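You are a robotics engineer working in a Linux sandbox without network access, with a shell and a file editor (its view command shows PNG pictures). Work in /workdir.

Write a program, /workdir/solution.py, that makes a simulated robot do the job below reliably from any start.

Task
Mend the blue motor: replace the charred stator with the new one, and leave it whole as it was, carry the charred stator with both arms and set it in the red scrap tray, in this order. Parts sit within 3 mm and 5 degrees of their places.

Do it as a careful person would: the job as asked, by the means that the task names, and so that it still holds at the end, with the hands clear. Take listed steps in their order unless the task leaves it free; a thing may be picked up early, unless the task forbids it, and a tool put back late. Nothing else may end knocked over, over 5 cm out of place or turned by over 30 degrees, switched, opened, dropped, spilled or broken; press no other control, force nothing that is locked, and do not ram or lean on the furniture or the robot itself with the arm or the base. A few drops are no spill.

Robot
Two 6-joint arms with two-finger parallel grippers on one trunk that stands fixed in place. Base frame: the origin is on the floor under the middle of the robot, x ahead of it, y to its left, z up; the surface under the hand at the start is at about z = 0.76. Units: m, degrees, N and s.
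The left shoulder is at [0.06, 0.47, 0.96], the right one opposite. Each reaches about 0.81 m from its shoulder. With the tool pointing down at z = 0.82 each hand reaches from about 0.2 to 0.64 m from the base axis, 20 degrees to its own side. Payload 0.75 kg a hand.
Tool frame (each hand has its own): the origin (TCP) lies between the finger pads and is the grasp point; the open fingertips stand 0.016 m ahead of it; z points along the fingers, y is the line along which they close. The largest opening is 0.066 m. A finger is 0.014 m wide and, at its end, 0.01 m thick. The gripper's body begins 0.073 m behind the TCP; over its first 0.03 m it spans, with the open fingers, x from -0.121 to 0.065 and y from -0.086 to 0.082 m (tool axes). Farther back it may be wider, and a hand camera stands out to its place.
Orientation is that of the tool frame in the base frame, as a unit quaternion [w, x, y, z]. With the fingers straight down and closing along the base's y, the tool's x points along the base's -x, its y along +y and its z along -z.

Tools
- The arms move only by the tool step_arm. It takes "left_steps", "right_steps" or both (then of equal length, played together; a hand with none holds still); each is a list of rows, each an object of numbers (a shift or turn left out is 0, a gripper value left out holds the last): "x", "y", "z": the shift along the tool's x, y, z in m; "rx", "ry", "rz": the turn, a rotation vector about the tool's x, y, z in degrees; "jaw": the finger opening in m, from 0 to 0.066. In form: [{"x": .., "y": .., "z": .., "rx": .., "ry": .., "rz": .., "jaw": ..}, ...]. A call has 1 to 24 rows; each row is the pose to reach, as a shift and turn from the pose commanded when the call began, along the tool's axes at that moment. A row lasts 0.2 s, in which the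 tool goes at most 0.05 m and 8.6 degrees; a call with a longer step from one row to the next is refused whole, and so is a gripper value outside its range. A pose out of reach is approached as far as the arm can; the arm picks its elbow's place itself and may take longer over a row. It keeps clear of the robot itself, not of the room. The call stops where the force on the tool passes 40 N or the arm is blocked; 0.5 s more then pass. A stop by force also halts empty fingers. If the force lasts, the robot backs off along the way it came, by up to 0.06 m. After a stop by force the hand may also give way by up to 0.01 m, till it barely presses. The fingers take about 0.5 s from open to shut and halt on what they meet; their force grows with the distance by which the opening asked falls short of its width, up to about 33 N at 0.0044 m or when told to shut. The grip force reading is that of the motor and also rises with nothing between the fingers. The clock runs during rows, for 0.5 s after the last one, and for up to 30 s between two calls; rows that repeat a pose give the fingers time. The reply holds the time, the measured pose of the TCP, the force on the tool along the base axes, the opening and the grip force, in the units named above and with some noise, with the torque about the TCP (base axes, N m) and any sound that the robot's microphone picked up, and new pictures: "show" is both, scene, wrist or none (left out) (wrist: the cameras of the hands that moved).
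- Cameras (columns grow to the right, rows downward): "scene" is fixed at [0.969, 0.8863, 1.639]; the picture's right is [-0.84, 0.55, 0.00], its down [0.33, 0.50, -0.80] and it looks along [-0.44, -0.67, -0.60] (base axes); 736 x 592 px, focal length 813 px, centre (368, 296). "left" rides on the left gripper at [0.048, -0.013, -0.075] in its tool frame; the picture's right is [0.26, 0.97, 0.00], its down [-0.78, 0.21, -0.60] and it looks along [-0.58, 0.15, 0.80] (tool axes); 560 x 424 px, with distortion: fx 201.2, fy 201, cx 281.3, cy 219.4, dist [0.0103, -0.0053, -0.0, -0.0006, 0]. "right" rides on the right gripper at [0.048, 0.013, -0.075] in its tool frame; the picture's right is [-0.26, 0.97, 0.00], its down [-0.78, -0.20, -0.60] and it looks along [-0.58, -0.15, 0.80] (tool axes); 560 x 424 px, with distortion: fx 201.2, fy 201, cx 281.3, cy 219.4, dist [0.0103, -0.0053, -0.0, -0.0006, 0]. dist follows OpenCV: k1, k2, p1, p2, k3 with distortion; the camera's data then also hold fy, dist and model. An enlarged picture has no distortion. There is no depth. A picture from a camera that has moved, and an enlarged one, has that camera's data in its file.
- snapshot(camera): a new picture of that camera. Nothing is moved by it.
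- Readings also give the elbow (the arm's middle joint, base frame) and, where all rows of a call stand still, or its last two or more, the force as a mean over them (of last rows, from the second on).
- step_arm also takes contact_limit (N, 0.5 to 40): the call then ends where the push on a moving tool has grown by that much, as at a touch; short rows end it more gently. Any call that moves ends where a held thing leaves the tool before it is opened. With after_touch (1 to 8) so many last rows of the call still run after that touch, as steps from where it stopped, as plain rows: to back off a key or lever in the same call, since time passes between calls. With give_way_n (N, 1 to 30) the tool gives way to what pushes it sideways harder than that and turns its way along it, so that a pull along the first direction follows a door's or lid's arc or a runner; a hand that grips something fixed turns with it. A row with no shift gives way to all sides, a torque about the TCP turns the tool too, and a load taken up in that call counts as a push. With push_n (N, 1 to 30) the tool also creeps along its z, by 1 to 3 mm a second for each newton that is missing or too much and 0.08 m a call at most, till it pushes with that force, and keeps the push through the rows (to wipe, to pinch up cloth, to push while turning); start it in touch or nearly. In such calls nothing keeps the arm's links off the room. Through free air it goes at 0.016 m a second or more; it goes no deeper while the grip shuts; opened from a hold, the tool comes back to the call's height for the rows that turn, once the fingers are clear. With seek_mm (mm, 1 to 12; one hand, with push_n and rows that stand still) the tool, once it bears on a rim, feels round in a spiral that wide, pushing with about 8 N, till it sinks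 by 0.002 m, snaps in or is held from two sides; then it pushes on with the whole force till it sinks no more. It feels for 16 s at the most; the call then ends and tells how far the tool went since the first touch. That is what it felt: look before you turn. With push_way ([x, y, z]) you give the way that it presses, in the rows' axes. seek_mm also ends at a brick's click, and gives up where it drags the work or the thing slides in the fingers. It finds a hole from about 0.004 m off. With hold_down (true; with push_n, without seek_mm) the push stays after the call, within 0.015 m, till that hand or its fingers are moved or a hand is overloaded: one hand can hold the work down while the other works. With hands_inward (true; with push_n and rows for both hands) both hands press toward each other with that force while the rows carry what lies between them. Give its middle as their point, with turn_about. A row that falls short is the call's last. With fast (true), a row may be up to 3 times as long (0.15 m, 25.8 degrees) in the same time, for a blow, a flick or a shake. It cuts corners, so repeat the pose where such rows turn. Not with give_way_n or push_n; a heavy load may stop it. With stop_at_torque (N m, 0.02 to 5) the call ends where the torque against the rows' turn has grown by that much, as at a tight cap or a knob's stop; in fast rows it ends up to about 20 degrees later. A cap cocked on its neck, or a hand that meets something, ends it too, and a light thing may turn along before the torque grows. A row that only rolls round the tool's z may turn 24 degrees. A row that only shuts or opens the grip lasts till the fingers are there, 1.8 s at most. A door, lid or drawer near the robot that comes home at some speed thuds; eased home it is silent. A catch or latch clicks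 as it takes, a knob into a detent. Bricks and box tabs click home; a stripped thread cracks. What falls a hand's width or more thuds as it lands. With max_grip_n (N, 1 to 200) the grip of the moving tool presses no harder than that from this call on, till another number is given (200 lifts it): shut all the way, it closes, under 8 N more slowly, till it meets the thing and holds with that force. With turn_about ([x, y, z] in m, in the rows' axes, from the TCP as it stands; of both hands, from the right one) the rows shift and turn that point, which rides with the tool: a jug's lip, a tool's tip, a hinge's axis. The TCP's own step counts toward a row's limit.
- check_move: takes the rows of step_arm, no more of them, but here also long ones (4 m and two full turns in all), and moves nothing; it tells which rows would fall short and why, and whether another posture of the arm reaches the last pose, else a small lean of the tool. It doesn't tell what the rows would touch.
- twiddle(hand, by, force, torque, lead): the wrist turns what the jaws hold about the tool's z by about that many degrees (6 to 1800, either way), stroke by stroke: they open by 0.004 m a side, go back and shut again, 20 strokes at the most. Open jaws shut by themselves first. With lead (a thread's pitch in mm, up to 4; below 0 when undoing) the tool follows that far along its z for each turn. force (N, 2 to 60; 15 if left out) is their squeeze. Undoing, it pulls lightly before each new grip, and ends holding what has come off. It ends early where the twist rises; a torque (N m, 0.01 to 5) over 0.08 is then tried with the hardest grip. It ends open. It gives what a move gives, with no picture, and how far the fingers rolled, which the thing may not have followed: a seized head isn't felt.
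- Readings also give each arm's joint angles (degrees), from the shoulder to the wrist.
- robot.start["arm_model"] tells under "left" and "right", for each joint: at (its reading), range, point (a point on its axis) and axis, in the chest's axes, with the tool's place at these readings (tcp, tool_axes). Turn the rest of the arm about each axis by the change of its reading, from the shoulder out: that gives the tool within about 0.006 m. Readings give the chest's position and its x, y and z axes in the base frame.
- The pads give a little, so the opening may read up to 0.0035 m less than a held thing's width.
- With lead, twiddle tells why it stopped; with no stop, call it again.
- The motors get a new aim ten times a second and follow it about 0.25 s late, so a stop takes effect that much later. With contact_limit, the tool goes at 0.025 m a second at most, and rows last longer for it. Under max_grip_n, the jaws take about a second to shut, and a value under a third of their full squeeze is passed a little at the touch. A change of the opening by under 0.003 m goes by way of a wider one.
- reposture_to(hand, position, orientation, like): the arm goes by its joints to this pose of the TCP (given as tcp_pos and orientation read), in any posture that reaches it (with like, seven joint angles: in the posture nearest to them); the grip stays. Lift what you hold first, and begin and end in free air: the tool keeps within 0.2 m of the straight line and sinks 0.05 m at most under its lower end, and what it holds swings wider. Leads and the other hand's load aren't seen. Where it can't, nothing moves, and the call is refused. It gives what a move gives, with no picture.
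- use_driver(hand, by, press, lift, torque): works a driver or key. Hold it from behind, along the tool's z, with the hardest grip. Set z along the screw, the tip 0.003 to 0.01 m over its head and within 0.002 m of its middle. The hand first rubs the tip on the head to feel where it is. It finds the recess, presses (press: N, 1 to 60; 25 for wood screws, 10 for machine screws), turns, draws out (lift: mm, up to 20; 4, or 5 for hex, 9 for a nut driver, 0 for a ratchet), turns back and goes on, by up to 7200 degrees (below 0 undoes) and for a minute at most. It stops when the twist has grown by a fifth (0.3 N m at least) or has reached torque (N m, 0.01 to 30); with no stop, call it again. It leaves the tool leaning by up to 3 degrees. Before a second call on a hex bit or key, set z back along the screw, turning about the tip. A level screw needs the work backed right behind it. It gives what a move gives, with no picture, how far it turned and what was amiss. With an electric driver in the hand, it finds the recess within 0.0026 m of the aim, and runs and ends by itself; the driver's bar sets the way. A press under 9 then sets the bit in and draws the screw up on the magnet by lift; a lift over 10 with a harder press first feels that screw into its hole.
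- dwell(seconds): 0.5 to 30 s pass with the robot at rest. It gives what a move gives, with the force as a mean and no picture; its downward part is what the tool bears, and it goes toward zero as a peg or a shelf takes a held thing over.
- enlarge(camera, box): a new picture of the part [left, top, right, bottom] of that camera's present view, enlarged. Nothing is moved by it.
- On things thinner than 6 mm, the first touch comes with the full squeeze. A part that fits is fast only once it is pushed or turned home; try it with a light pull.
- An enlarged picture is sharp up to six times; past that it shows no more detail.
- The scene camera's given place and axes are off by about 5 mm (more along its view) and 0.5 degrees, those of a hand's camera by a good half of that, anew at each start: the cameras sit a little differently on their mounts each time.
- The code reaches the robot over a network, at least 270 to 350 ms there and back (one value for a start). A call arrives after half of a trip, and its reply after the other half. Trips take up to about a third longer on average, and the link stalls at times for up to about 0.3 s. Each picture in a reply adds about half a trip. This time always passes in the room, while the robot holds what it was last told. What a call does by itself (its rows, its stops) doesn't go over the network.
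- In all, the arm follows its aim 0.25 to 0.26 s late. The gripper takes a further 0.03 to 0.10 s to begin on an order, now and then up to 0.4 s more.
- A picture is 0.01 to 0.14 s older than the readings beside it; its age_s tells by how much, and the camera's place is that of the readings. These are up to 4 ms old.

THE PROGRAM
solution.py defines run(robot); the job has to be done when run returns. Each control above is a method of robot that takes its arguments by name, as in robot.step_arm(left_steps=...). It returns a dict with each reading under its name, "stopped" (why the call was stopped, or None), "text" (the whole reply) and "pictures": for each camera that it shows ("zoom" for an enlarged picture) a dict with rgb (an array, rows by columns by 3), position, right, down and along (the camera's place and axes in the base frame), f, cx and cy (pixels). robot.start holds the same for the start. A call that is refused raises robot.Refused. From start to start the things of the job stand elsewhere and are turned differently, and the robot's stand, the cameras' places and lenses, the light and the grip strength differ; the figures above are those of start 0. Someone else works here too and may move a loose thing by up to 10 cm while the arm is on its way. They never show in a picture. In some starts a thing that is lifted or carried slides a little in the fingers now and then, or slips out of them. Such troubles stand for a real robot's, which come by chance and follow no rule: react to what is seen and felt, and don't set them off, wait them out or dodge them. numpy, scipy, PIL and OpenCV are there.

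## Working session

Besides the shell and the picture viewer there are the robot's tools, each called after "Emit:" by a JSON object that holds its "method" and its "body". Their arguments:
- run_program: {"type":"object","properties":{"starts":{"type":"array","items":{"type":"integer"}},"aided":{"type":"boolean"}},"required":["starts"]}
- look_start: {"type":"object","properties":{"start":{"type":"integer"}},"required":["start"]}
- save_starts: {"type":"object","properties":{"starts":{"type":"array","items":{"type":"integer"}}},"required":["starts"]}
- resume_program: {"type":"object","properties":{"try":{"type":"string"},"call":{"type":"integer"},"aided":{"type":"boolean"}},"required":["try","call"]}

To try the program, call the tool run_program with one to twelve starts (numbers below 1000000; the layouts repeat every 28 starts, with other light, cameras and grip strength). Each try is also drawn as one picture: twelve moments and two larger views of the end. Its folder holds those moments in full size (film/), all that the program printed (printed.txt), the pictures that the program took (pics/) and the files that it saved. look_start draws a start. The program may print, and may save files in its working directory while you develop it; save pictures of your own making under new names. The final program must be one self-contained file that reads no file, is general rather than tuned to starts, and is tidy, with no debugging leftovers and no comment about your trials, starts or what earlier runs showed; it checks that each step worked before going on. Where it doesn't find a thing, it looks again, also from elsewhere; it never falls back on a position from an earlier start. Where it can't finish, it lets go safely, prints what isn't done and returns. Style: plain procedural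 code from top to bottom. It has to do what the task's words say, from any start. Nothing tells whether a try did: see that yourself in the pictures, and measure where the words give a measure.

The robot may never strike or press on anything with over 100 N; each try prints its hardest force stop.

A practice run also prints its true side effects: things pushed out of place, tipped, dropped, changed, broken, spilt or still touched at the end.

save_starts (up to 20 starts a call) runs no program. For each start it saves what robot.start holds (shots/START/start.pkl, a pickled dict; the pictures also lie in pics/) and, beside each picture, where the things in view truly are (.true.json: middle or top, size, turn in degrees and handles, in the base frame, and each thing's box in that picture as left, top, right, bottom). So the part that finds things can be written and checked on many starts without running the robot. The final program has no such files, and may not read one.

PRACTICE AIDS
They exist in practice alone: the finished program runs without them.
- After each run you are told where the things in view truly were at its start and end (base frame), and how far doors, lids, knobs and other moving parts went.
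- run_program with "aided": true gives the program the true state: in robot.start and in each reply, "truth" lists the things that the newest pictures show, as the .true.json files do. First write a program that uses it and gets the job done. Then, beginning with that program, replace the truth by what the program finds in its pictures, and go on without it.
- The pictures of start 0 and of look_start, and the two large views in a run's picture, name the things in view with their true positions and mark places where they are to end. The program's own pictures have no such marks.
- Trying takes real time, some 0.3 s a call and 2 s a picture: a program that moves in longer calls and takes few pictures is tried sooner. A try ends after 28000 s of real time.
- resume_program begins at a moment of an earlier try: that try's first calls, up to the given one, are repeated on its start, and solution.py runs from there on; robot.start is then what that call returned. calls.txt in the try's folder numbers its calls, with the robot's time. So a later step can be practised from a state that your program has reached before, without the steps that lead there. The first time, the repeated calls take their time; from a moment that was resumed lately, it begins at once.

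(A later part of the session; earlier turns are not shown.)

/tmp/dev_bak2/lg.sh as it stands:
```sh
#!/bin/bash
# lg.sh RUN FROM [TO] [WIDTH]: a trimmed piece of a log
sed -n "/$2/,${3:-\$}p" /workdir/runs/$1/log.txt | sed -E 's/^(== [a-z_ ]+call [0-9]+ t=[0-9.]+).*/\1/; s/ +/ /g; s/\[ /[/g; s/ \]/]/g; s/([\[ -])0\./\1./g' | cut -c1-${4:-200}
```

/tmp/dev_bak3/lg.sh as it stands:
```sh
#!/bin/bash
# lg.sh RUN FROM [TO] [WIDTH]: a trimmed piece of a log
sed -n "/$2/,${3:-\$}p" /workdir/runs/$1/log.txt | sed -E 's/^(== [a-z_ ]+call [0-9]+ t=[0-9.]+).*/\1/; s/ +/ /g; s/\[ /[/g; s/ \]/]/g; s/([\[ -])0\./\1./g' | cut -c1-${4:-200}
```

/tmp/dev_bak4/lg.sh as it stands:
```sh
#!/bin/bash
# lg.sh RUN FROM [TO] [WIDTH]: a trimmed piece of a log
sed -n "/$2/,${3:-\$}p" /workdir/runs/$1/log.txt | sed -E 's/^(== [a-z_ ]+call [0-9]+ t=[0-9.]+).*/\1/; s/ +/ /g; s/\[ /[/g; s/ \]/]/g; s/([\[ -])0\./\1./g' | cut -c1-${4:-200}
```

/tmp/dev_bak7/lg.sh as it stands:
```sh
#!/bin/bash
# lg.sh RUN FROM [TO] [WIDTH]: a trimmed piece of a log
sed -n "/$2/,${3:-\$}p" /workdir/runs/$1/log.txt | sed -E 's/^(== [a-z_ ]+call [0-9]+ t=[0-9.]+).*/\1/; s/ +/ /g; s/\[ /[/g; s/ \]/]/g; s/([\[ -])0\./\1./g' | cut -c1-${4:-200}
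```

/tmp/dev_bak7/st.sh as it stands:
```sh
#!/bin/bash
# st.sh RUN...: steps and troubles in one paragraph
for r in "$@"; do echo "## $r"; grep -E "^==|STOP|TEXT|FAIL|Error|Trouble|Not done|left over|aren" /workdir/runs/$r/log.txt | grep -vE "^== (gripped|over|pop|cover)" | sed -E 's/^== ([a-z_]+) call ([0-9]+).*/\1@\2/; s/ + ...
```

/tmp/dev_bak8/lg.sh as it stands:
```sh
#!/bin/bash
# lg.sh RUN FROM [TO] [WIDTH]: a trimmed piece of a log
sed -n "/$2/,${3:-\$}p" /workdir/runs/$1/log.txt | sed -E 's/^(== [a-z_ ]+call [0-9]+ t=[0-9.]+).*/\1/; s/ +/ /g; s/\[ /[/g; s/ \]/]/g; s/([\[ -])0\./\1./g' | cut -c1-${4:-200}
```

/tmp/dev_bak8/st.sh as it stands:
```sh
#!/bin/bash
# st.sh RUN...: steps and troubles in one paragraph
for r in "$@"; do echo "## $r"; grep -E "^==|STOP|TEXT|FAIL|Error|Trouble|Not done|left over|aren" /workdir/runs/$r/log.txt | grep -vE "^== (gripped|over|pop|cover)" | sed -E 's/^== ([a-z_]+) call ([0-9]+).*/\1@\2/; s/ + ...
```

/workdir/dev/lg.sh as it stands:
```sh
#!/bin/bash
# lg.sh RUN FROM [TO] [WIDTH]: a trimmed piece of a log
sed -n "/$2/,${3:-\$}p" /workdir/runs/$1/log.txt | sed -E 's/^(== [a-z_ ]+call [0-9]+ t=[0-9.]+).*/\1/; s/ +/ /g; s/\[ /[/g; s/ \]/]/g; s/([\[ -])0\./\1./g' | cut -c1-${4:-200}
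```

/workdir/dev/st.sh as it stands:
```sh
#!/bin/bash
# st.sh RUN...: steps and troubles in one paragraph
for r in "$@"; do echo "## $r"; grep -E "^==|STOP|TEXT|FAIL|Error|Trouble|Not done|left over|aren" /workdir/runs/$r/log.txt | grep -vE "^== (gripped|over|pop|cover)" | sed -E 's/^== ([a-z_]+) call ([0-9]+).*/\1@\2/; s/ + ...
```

```bash
cd /workdir; dev/st.sh 054_start128; dev/lg.sh 054_start128 "== trial" "/== turn_new/" 150 | grep -vE "fingers |^down| V " | sed -E 's/\| bott.*//; s/ o14\.[0-9]//g' | head -150
```

```text
## 054_start128
 3.44 times; it has an f, cx and cy of its own;trial@161;Trouble: test;trial@197;trial@236;put_in_new@240; STOP 468.4 stopped in row 9 (left hand): the force on the tool passed its limit at 40 N (the readings are from after the stop); the commanded pose is; STOP 475.3 stopped in row 9 (left hand): the force on the tool passed its limit at 40 N (the readings are from after the stop); the commanded pose is;put_in_new@289;turn_new@295;close_motor@328;left over 0.074;left over 0.073;left over 0.057;left over 0.006; heard: snap; heard: pop;Trouble: the cover doesn't come up;close_motor@456;left over 0.074;left over 0.073;left over 0.073;left over 0.073;put_in_new@560;turn_new@564;close_motor@572;left over 0.057; heard: snap;left over -0.002;close_motor@635;end@638;
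== trial call 161 t=275.2
 FOUND housing [.5244 -.1244 .76] y-106.5 t0.1 T bott [.521 -.118 .76] y-107 t0
 FOUND new stator [.631 .0255 .781] y-73.5 t0.2 T new [.63 .033 .7805] y-74 t0
at shaft l t=299.5 p=[.6323 .0269 .907] a=[-59 1 1] F=[-10 7 1] o=0.04 lag=[4 -1 13] w=14 [.6311 .0281 .9055]
at shaft r t=299.5 p=[.6438 .0181 .8648] a=[-76 0 0] F=[-1 0 1] o=0.0398 lag=[0 3 15] w=-11 [.643 .0172 .8659]
 FOUND gripped new stator [.631 .0252 .781] y-73.5 t0.4 T new [.63 .032 .7805] y-74 t0
== gripped call 179 t=305.5
draw near [.6302 .0238 .781] [.6142 .0138 .781]
 g 180 [.6215 .0128 .7815] l F[8 -8 4] lag[3 4 10] r F[19 13 -8] lag[-1 8 37] T new [.621 .021 .7815] y-75 t2 
uneven -.026
 g 182 [.6183 .0148 .7815] l F[12 -10 0] lag[3 1 24] r F[11 8 -4] lag[-2 6 24] T new [.619 .022 .7815] y-74 t2 
 g 183 [.6155 .0143 .7813] l F[12 -11 0] lag[2 1 24] r F[13 11 -6] lag[-2 6 24] T new [.616 .021 .7815] y-74 t1 
 g 184 [.6126 .0158 .7823] l F[-6 5 -10] lag[8 -3 45] r F[11 10 -10] lag[5 2 45] T new [.612 .023 .7825] y-75 t1 
 g 185 [.6184 .0118 .7931] l F[-5 5 -7] lag[8 -2 37] r F[9 7 -6] lag[4 2 37] T new [.618 .019 .7925] y-75 t0 
 g 186 [.6235 .009 .8023] l F[-14 12 -9] lag[7 -3 39] r F[2 2 -5] lag[4 1 39] T new [.623 .016 .8015] y-76 t0 
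 g 187 [.6277 .0047 .8113] l F[-16 11 -9] lag[6 -3 38] r F[9 6 -6] lag[3 2 38] T new [.627 .012 .8105] y-76 t0 
Trouble: test
 g 188 [.6209 .0071 .8026] l F[12 -11 -3] lag[4 2 34] r F[-1 -2 -6] lag[1 6 34] T new [.621 .014 .8025] y-76 t1 
 g 189 [.6166 .0109 .7903] l F[11 -12 -4] lag[5 3 35] r F[-6 -4 -3] lag[2 7 34] T new [.616 .019 .7895] y-76 t0 
 g 190 [.6171 .0133 .79] l F[8 -7 0] lag[4 3 23] r F[-10 -9 1] lag[0 8 23] T new [.616 .02 .7895] y-76 t1 
 g 191 [.6185 .0149 .7898] l F[8 -6 4] lag[1 2 11] r F[-13 -11 7] lag[-2 7 11] T new [.617 .022 .7895] y-75 t1 
 g 192 [.6191 .0158 .7898] l F[-3 2 7] lag[-1 0 -1] r F[-10 -11 10] lag[-5 6 -1] T new [.618 .022 .7895] y-76 t1 
 g 193 [.6193 .016 .7895] l F[-4 4 11] lag[-4 -1 -13] r F[-6 -6 12] lag[-7 5 -13] T new [.618 .022 .7895] y-76 t1 
== trial call 197 t=337.4
 FOUND housing [.5238 -.1249 .76] y-106.0 t0.1 T bott [.52 -.119 .76] y-107 t0
 FOUND new stator [.6157 .0097 .781] y-75.5 t8.2 T new [.609 .029 .7875] y-76 t9
at shaft l t=371.5 p=[.6037 .0316 .9096] a=[-56 1 0] F=[-8 6 2] o=0.0395 lag=[6 -2 13] w=15 [.6048 .0305 .9108]
at shaft r t=371.5 p=[.6217 .0149 .8711] a=[-76 0 0] F=[-8 -7 2] o=0.0404 lag=[3 4 13] w=-14 [.6218 .0161 .8719]
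 FOUND gripped new stator [.6157 .0097 .781] y-75.5 t8.2 T new [.605 .032 .7815] y-76 t2
== gripped call 219 t=380.2
 g 220 [.6133 .0108 .7828] l F[-15 11 -7] lag[9 -2 34] r F[14 12 -14] lag[7 1 59] T new [.614 .023 .7825] y-77 t1 
uneven -.025
 g 222 [.6175 .0085 .7927] l F[-9 7 -8] lag[8 -3 42] r F[7 6 -6] lag[6 1 42] T new [.619 .021 .7925] y-77 t1 
 g 223 [.6216 .0062 .8009] l F[-14 13 -10] lag[7 -4 40] r F[4 4 -5] lag[5 0 40] T new [.623 .018 .8005] y-78 t1 
 g 224 [.6245 .0035 .8099] l F[-16 13 -9] lag[6 -4 39] r F[4 4 -5] lag[5 0 39] T new [.625 .015 .8095] y-78 t0 
 g 225 [.6136 -.0142 .8123] l F[-15 12 -9] lag[4 -4 37] r F[12 9 -7] lag[4 1 37] T new [.614 -.002 .8115] y-80 t1 
 g 226 [.6143 -.0165 .8078] l F[3 -3 -1] lag[3 -1 22] r F[0 1 -4] lag[2 4 22] T new [.615 -.004 .8075] y-80 t0 
 g 227 [.6116 -.0149 .7925] l F[0 -1 -3] lag[5 -1 22] r F[-7 -7 0] lag[4 4 22] T new [.612 -.002 .7925] y-80 t1 
 g 228 [.612 -.0144 .7904] l F[-13 11 -2] lag[5 0 18] r F[-9 -8 2] lag[4 4 18] T new [.612 -.001 .7905] y-80 t1 
 g 229 [.6141 -.0133 .7902] l F[-4 2 2] lag[3 -1 12] r F[-9 -9 6] lag[2 4 13] T new [.614 . .7895] y-80 t1 
 g 230 [.6148 -.0134 .7901] l F[-5 5 4] lag[2 -1 7] r F[-7 -7 6] lag[0 4 7] T new [.615 . .7895] y-80 t1 
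 g 231 [.6151 -.0136 .79] l F[-11 10 5] lag[0 -1 1] r F[-2 -4 6] lag[-2 3 1] T new [.615 . .7895] y-80 t1 
 g 232 [.6155 -.0133 .7899] l F[-3 4 7] lag[-3 -1 -5] r F[-7 -8 9] lag[-4 3 -5] T new [.615 . .7895] y-80 t1 
 g 233 [.6154 -.0134 .7898] l F[-5 5 11] lag[-5 -2 -11] r F[-4 -3 11] lag[-6 3 -11] T new [.615 . .7895] y-80 t1 
== trial call 236 t=408.7
== put_in_new call 240 t=417.6
 FOUND housing [.5238 -.1248 .76] y-106.0 t0.1 T bott [.52 -.119 .76] y-107 t0
 FOUND new stator [.6131 -.0133 .781] y-79.5 t0.2 T new [.615 . .7895] y-80 t0
at shaft l t=441.5 p=[.6164 -.0035 .9131] a=[-59 1 0] F=[-8 8 1] o=0.0395 lag=[4 -1 15] w=16 [.616 -.0045 .9141]
at shaft r t=441.5 p=[.6277 -.0179 .8747] a=[-76 0 0] F=[-7 -7 4] o=0.0404 lag=[4 2 12] w=-19 [.6266 -.017 .8757]
 FOUND gripped new stator [.6139 -.0136 .781] y-77.7 t0.4 T new [.616 -.001 .7895] y-80 t0
== gripped call 256 t=442.8
 g 257 [.6134 -.0132 .7813] l F[-13 10 -8] lag[7 -3 35] r F[8 7 -7] lag[8 -3 34] T new [.616 -.001 .7895] y-80 t0 
 g 258 [.6177 -.0173 .792] l F[-8 5 -6] lag[7 -2 38] r F[10 9 -7] lag[6 -2 37] T new [.621 -.005 .8005] y-80 t1 
 g 259 [.621 -.0203 .8012] l F[-15 13 -9] lag[7 -2 39] r F[5 4 -5] lag[7 -2 38] T new [.624 -.008 .8095] y-81 t2 
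 g 260 [.6245 -.0239 .8098] l F[-16 13 -9] lag[7 -1 40] r F[1 2 -5] lag[7 -2 39] T new [.627 -.011 .8185] y-81 t1 
 g 261 [.6283 -.0265 .8177] l F[-16 14 -10] lag[6 0 41] r F[1 2 -6] lag[7 -1 39] T new [.631 -.014 .8265] y-81 t0 
 g 262 [.6316 -.0288 .8247] l F[-18 15 -10] lag[5 0 42] r F[0 2 -5] lag[7 -1 40] T new [.634 -.016 .8335] y-81 t0 
 g 263 [.6135 -.0555 .8279] l F[-11 10 -8] lag[3 -3 38] r F[9 8 -7] lag[4 -2 36] T new [.616 -.043 .8365] y-83 t1 
 g 264 [.5928 -.0833 .8266] l F[0 0 -5] lag[2 -2 35] r F[8 6 -7] lag[3 -1 34] T new [.595 -.07 .8345] y-86 t0 
 g 265 [.5704 -.11 .8249] l F[-10 10 -7] lag[2 -2 34] r F[9 6 -8] lag[4 0 33] T new [.572 -.097 .8335] y-87 t1 
 STOP 468.4 stopped in row 9 (left hand): the force on the tool passed its limit at 40 N (the readings are from after the stop); the commanded pose is
 g 266 [.5466 -.1211 .7914] l F[-13 14 -5] lag[0 0 0] r F[-6 -3 -3] lag[0 0 0] T new [.548 -.108 .7995] y-88 t2 
 g 267 [.5489 -.1224 .8001] l F[-11 12 -8] lag[1 -2 13] r F[7 6 -9] lag[-1 -2 13] T new [.552 -.109 .8085] y-88 t1 
 g 268 [.5538 -.1284 .8227] l F[-5 6 -6] lag[0 -2 13] r F[8 5 -9] lag[-3 1 12] T new [.557 -.116 .8315] y-88 t1 
 STOP 475.3 stopped in row 9 (left hand): the force on the tool passed its limit at 40 N (the readings are from after the stop); the commanded pose is
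 g 269 [.5292 -.1289 .796] l F[-12 15 -4] lag[0 0 0] r F[-3 -3 -3] lag[0 0 0] T new [.531 -.116 .8045] y-88 t2 
 g 270 [.532 -.1306 .8059] l F[-6 6 -6] lag[0 -2 12] r F[6 5 -8] lag[-1 -2 12] T new [.535 -.117 .8145] y-88 t0 
 g 271 [.5353 -.1364 .8228] l F[-14 17 -8] lag[0 0 11] r F[7 5 -8] lag[-1 -1 11] T new [.538 -.123 .8305] y-88 t1 
 g 272 [.5229 -.1275 .8157] l F[14 -19 -3] lag[1 2 19] r F[7 6 -14] lag[0 2 20] T new [.525 -.114 .8235] y-87 t1 
 g 273 [.524 -.1276 .827] l F[-11 12 -8] lag[2 -1 14] r F[5 4 -9] lag[1 -2 15] T new [.527 -.114 .8355] y-88 t1 
== over call 273 t=482.6
 g 274 [.5251 -.129 .8257] l F[6 -8 -2] lag[1 2 4] r F[-2 -2 -3] lag[-1 2 4] T new [.528 -.116 .8335] y-88 t0 
 g 275 [.5315 -.1279 .8266] l F[-12 16 -6] lag[3 1 3] r F[-6 -4 -4] lag[1 1 3] T new [.534 -.115 .8345] y-87 t0 
 g 276 [.5298 -.1262 .819] l F[12 -16 -2] lag[2 5 10] r F[-4 -4 -7] lag[1 5 10] T new [.532 -.113 .8275] y-87 t0 
 g 278 [.5245 -.1259 .8099] l F[11 -15 -1] lag[0 3 8] r F[1 1 -7] lag[-1 2 7] T new [.527 -.112 .8175] y-87 t1 
 g 279 [.5229 -.1246 .8015] l F[1 -2 -4] lag[2 2 4] r F[-2 -1 -4] lag[0 2 4] T new [.525 -.111 .8095] y-87 t1 
 g 280 [.5237 -.1234 .7944] l F[0 0 -2] lag[2 1 -1] r F[-6 -3 0] lag[-1 0 -1] T new [.526 -.11 .8025] y-87 t1 
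 g 281 [.5246 -.1244 .7853] l F[-2 3 -1] lag[1 1 -4] r F[-7 -5 3] lag[-1 0 -4] T new [.527 -.111 .7935] y-87 t1 
 g 282 [.526 -.1243 .7794] l F[-9 11 2] lag[-1 1 -10] r F[-5 -4 4] lag[-4 -1 -10] T new [.529 -.109 .7875] y-87 t3 
 g 283 [.5252 -.1252 .7628] l F[-7 8 0] lag[-2 1 -5] r F[-3 -1 2] lag[-4 1 -5] T new [.527 -.111 .7705] y-86 t1 
 g 284 [.5246 -.126 .7569] l F[2 -4 1] lag[-2 2 -5] r F[-3 -2 2] lag[-4 2 -5] T new [.526 -.112 .7645] y-86 t1 
 g 285 [.526 -.1256 .7567] l F[5 -6 3] lag[-4 2 -10] r F[-8 -6 7] lag[-6 3 -11] T new [.527 -.112 .7645] y-86 t1 
 g 286 [.5272 -.1245 .7569] l F[-10 13 4] lag[-5 1 -17] r F[-11 -7 11] lag[-8 1 -17] T new [.528 -.111 .7655] y-86 t1 
== put_in_new call 289 t=509.4
 FOUND housing [.5297 -.1169 .76] y-107.0 t0.1 T bott [.526 -.111 .76] y-108 t0
 FOUND new stator [.53 -.1172 .765] y-85.3 t0.2 T new [.526 -.111 .7645] y-85 t0
RESULT True
== turn_new call 295 t=518.7
```

```bash
cd /workdir; dev/lg.sh 054_start128 "== close_motor call 328" "/== put_in_new call 560/" 170 | grep -vE "fingers |^down| hub " | sed -E 's/ o42\.[0-9]//g; s/lean .*//' | awk '/FOUND|left over|TEXT|==|Trouble| V .*scene/{ if(p!="") print p; p=""; print; next} /^ g /{p=$0}' | head -120
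```

```text
== close_motor call 328 t=565.2
 V 72 c331 scene cover 1.25 [.6025 -.361 .7568] 
 FOUND cover [.6037 -.3574 .76] y-108.0 t0.2 T top [.598 -.357 .76] y-109 t0
 V 73 c332 scene housing 1.25 [.5293 -.1176 .7592] 
 FOUND housing [.5297 -.1169 .76] y-107.5 t0.1 T bott [.526 -.111 .76] y-108 t0
 V 74 c333 scene stator 1.28 [.5306 -.116 .7665] 
 FOUND new stator [.5299 -.1172 .765] y-107.5 t0.1 T new [.526 -.111 .7645] y-108 t0
 V 78 c346 scene cover 1.10 [.6062 -.3589 .7571] 
 FOUND gripped cover [.6073 -.3556 .76] y-108.0 t0.3 T top [.601 -.356 .76] y-109 t0
== cover gripped call 346 t=593.2
 g 359 [.5305 -.1156 .9252] r F[-2 -2 -2] lag[3 0 10] T top [.528 -.115 .927] y-109 t5 | bott [.526 -.111 .76] y-108 t0
== cover over call 359 t=624.3
 V 79 c360 scene cover 1.12 [.5337 -.1212 .9265] 
 FOUND cover [.5329 -.1226 .9252] y-107.4 t5.3 T top [.528 -.115 .927] y-109 t5
 g 361 [.5295 -.1216 .9214] r F[-10 -8 -5] lag[2 4 14] T top [.526 -.114 .923] y-110 t1 | bott [.526 -.111 .76] y-108 t0
 V 80 c362 scene cover 1.14 [.53 -.1213 .9226] 
 FOUND cover [.5292 -.1226 .9214] y-109.0 t0.0 T top [.526 -.114 .923] y-110 t1
 g 363 [.5282 -.1174 .9206] r F[-9 -7 -4] lag[3 4 15] T top [.525 -.109 .922] y-108 t1 | bott [.526 -.111 .76] y-108 t0
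 V 81 c364 scene cover 1.14 [.529 -.1167 .9219] 
 FOUND cover [.5282 -.118 .9206] y-107.5 t0.3 T top [.525 -.109 .922] y-108 t1
 g 371 [.5317 -.1169 .8695] r F[0 0 12] lag[-2 -1 -4] T top [.528 -.107 .871] y-107 t1 | bott [.526 -.111 .76] y-108 t0
left over .074
 g 375 [.5279 -.12 .8857] r F[12 8 -6] lag[2 2 29] T top [.524 -.111 .887] y-108 t1 | bott [.526 -.111 .76] y-108 t0
 V 82 c376 scene cover 1.11 [.5283 -.1175 .887] 
 FOUND cover [.5276 -.1188 .8857] y-107.5 t0.3 T top [.524 -.111 .887] y-108 t1
 g 377 [.5297 -.1173 .8931] r F[-4 -4 -6] lag[4 3 22] T top [.527 -.109 .894] y-108 t1 | bott [.526 -.111 .76] y-108 t0
 V 83 c378 scene cover 1.11 [.531 -.1155 .8945] 
 FOUND cover [.5302 -.1169 .8931] y-107.5 t0.9 T top [.527 -.109 .895] y-108 t1
 g 379 [.5312 -.1164 .9013] r F[-9 -7 -5] lag[4 4 14] T top [.528 -.108 .903] y-108 t1 | bott [.526 -.111 .76] y-108 t0
 V 84 c380 scene cover 1.10 [.5324 -.1148 .9028] 
 FOUND cover [.5315 -.1163 .9013] y-107.5 t0.8 T top [.528 -.108 .903] y-108 t1
 g 387 [.5326 -.1155 .8693] r F[-5 -4 11] lag[-2 0 -7] T top [.529 -.107 .871] y-108 t1 | bott [.526 -.111 .76] y-108 t0
left over .073
 g 390 [.529 -.1186 .88] r F[8 6 -5] lag[1 2 31] T top [.525 -.11 .882] y-108 t1 | bott [.526 -.111 .76] y-108 t0
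 V 85 c391 scene cover 1.14 [.5287 -.1176 .8816] 
 FOUND cover [.5278 -.1191 .88] y-107.0 t1.1 T top [.525 -.11 .882] y-108 t1
 g 399 [.532 -.117 .8532] r F[4 2 15] lag[-5 0 -10] T top [.529 -.107 .855] y-107 t1 | bott [.526 -.111 .76] y-108 t0
left over .057
 V 86 c401 scene cover 1.16 [.5245 -.1197 .854] 
 FOUND cover [.5236 -.1212 .8524] y-107.0 t1.8 T top [.521 -.113 .854] y-107 t2
 g 402 [.5319 -.1159 .85] r F[-7 -6 -2] lag[3 6 15] T top [.529 -.108 .851] y-108 t1 | bott [.526 -.111 .76] y-108 t0
 V 87 c403 scene cover 1.14 [.5324 -.1143 .8516] 
 FOUND cover [.5315 -.1158 .85] y-107.5 t0.9 T top [.529 -.108 .851] y-108 t1
 g 406 [.5324 -.115 .8159] r F[-4 -4 -1] lag[3 5 11] T top [.529 -.106 .817] y-108 t1 | bott [.526 -.111 .76] y-108 t0
 V 88 c407 scene cover 1.13 [.5323 -.1127 .8176] 
 FOUND cover [.5314 -.1143 .8159] y-107.5 t0.4 T top [.529 -.106 .817] y-108 t1
 g 408 [.5299 -.1169 .8089] r F[4 2 -1] lag[3 5 18] T top [.527 -.109 .811] y-108 t1 | bott [.526 -.111 .76] y-108 t0
 V 89 c409 scene cover 1.13 [.5304 -.1153 .8108] 
 FOUND cover [.5294 -.117 .8089] y-107.5 t0.6 T top [.527 -.109 .811] y-108 t1
 g 416 [.5335 -.1161 .8024] r F[-13 -13 23] lag[-8 2 -21] T top [.529 -.108 .804] y-108 t5 | bott [.527 -.11 .76] y-108 t0
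left over .006
 TEXT 717.6 heard: snap
 g 422 [.5237 -.1208 .7946] r F[6 4 -17] lag[11 10 48] T top [.521 -.112 .796] y-107 t0 | bott [.521 -.112 .76] y-107 t0
 TEXT 725.3 heard: pop
 g 439 [.5299 -.1156 .8708] r F[1 1 -7] lag[6 2 33] T top [.528 -.108 .872] y-108 t2 | bott [.522 -.112 .76] y-107 t0
Trouble: the cover doesn't come up
 g 451 [.6033 -.3587 .7602] r F[-8 -2 17] lag[0 -1 -7] T top [.6 -.352 .76] y-107 t0 | bott [.522 -.112 .76] y-107 t0
== close_motor call 456 t=780.4
 V 90 c459 scene cover 1.24 [.6037 -.3562 .7566] 
 FOUND cover [.605 -.3523 .76] y-106.5 t0.2 T top [.599 -.352 .76] y-107 t0
 V 91 c460 scene housing 1.23 [.525 -.1182 .7593] 
 FOUND housing [.5253 -.1176 .76] y-106.5 t0.1 T bott [.522 -.112 .76] y-107 t0
 V 92 c461 scene stator 1.23 [.5263 -.1164 .7667] 
 FOUND new stator [.5255 -.1178 .765] y-107.2 t0.1 T new [.522 -.112 .7645] y-107 t0
 V 96 c474 scene cover 1.14 [.6082 -.3542 .757] 
 FOUND gripped cover [.6092 -.3508 .76] y-106.5 t0.3 T top [.603 -.351 .76] y-107 t0
== cover gripped call 474 t=807.3
 g 487 [.5251 -.1162 .9239] r F[-1 -1 0] lag[3 1 10] T top [.523 -.116 .926] y-108 t5 | bott [.522 -.112 .76] y-107 t0
== cover over call 487 t=838.6
 V 97 c488 scene cover 1.11 [.5283 -.1216 .9252] 
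 FOUND cover [.5275 -.123 .9239] y-106.9 t5.0 T top [.522 -.115 .926] y-108 t5
 g 489 [.5263 -.1213 .9198] r F[-9 -7 -5] lag[2 4 14] T top [.522 -.114 .921] y-108 t1 | bott [.522 -.112 .76] y-107 t0
 V 98 c490 scene cover 1.14 [.5266 -.1216 .9207] 
 FOUND cover [.5261 -.1226 .9198] y-108.0 t0.4 T top [.522 -.114 .921] y-108 t1
 g 491 [.5247 -.1185 .92] r F[-9 -7 -5] lag[2 4 14] T top [.521 -.11 .921] y-107 t1 | bott [.522 -.112 .76] y-107 t0
 V 99 c492 scene cover 1.15 [.5253 -.1175 .9212] 
 FOUND cover [.5245 -.1187 .92] y-107.0 t0.3 T top [.521 -.11 .922] y-107 t1
 g 499 [.5258 -.1174 .8696] r F[-2 -1 11] lag[0 -3 -5] T top [.522 -.108 .871] y-106 t1 | bott [.522 -.112 .76] y-107 t0
left over .074
 g 503 [.5233 -.1204 .8863] r F[12 9 -3] lag[2 1 29] T top [.519 -.111 .887] y-107 t1 | bott [.522 -.112 .76] y-107 t0
 V 100 c504 scene cover 1.13 [.5233 -.1185 .8869] 
 FOUND cover [.5229 -.1191 .8863] y-106.0 t0.4 T top [.519 -.112 .887] y-107 t0
 g 505 [.5262 -.1181 .8959] r F[-6 -5 -6] lag[3 3 19] T top [.523 -.11 .897] y-107 t1 | bott [.522 -.112 .76] y-107 t0
 V 101 c506 scene cover 1.15 [.5275 -.1168 .8972] 
 FOUND cover [.5268 -.1181 .8959] y-106.5 t1.2 T top [.523 -.11 .897] y-107 t1
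 g 507 [.5273 -.1178 .9012] r F[-10 -7 -5] lag[2 4 14] T top [.524 -.109 .903] y-107 t1 | bott [.522 -.112 .76] y-107 t0
 V 102 c508 scene cover 1.13 [.5288 -.1165 .9023] 
 FOUND cover [.5281 -.1176 .9012] y-106.5 t0.4 T top [.524 -.11 .903] y-107 t1
 g 515 [.5278 -.1162 .8694] r F[-5 -4 11] lag[-1 -1 -6] T top [.523 -.107 .871] y-107 t1 | bott [.522 -.111 .76] y-107 t0
left over .073
 g 518 [.5251 -.1207 .8799] r F[12 9 -4] lag[1 3 30] T top [.521 -.113 .881] y-107 t1 | bott [.522 -.112 .76] y-107 t0
 V 103 c519 scene cover 1.14 [.5246 -.1196 .8816] 
 FOUND cover [.5236 -.1212 .8799] y-106.5 t0.6 T top [.521 -.113 .882] y-107 t1
 g 527 [.525 -.1181 .8694] r F[-5 -3 10] lag[0 -1 -8] T top [.521 -.109 .871] y-107 t1 | bott [.522 -.111 .76] y-107 t0
left over .073
 g 530 [.5221 -.1216 .8797] r F[11 8 -5] lag[2 2 30] T top [.519 -.113 .881] y-107 t1 | bott [.522 -.111 .76] y-107 t0
 V 104 c531 scene cover 1.13 [.5228 -.12 .8809] 
 FOUND cover [.5221 -.1211 .8797] y-106.5 t0.7 T top [.519 -.113 .881] y-107 t1
 g 532 [.5273 -.1171 .8888] r F[-6 -5 -5] lag[3 4 21] T top [.524 -.109 .89] y-107 t1 | bott [.522 -.111 .76] y-107 t0
 V 105 c533 scene cover 1.15 [.5283 -.1158 .8901] 
 FOUND cover [.5276 -.1171 .8888] y-106.5 t0.8 T top [.524 -.109 .89] y-107 t1
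 g 534 [.5289 -.1154 .895] r F[-9 -7 -5] lag[3 4 14] T top [.526 -.107 .896] y-107 t1 | bott [.522 -.111 .76] y-107 t0
 V 106 c535 scene cover 1.15 [.5303 -.1137 .8961] 
 FOUND cover [.5297 -.1148 .895] y-106.5 t0.7 T top [.526 -.107 .896] y-107 t1
 g 542 [.5294 -.1151 .8694] r F[-4 -3 11] lag[0 -2 -6] T top [.525 -.106 .871] y-107 t1 | bott [.522 -.111 .76] y-107 t0
left over .073
 g 558 [.6026 -.3594 .7602] r F[-6 -2 18] lag[-1 0 -9] T top [.597 -.352 .76] y-106 t0 | bott [.522 -.111 .76] y-107 t0
== put_in_new call 560 t=962.1
```

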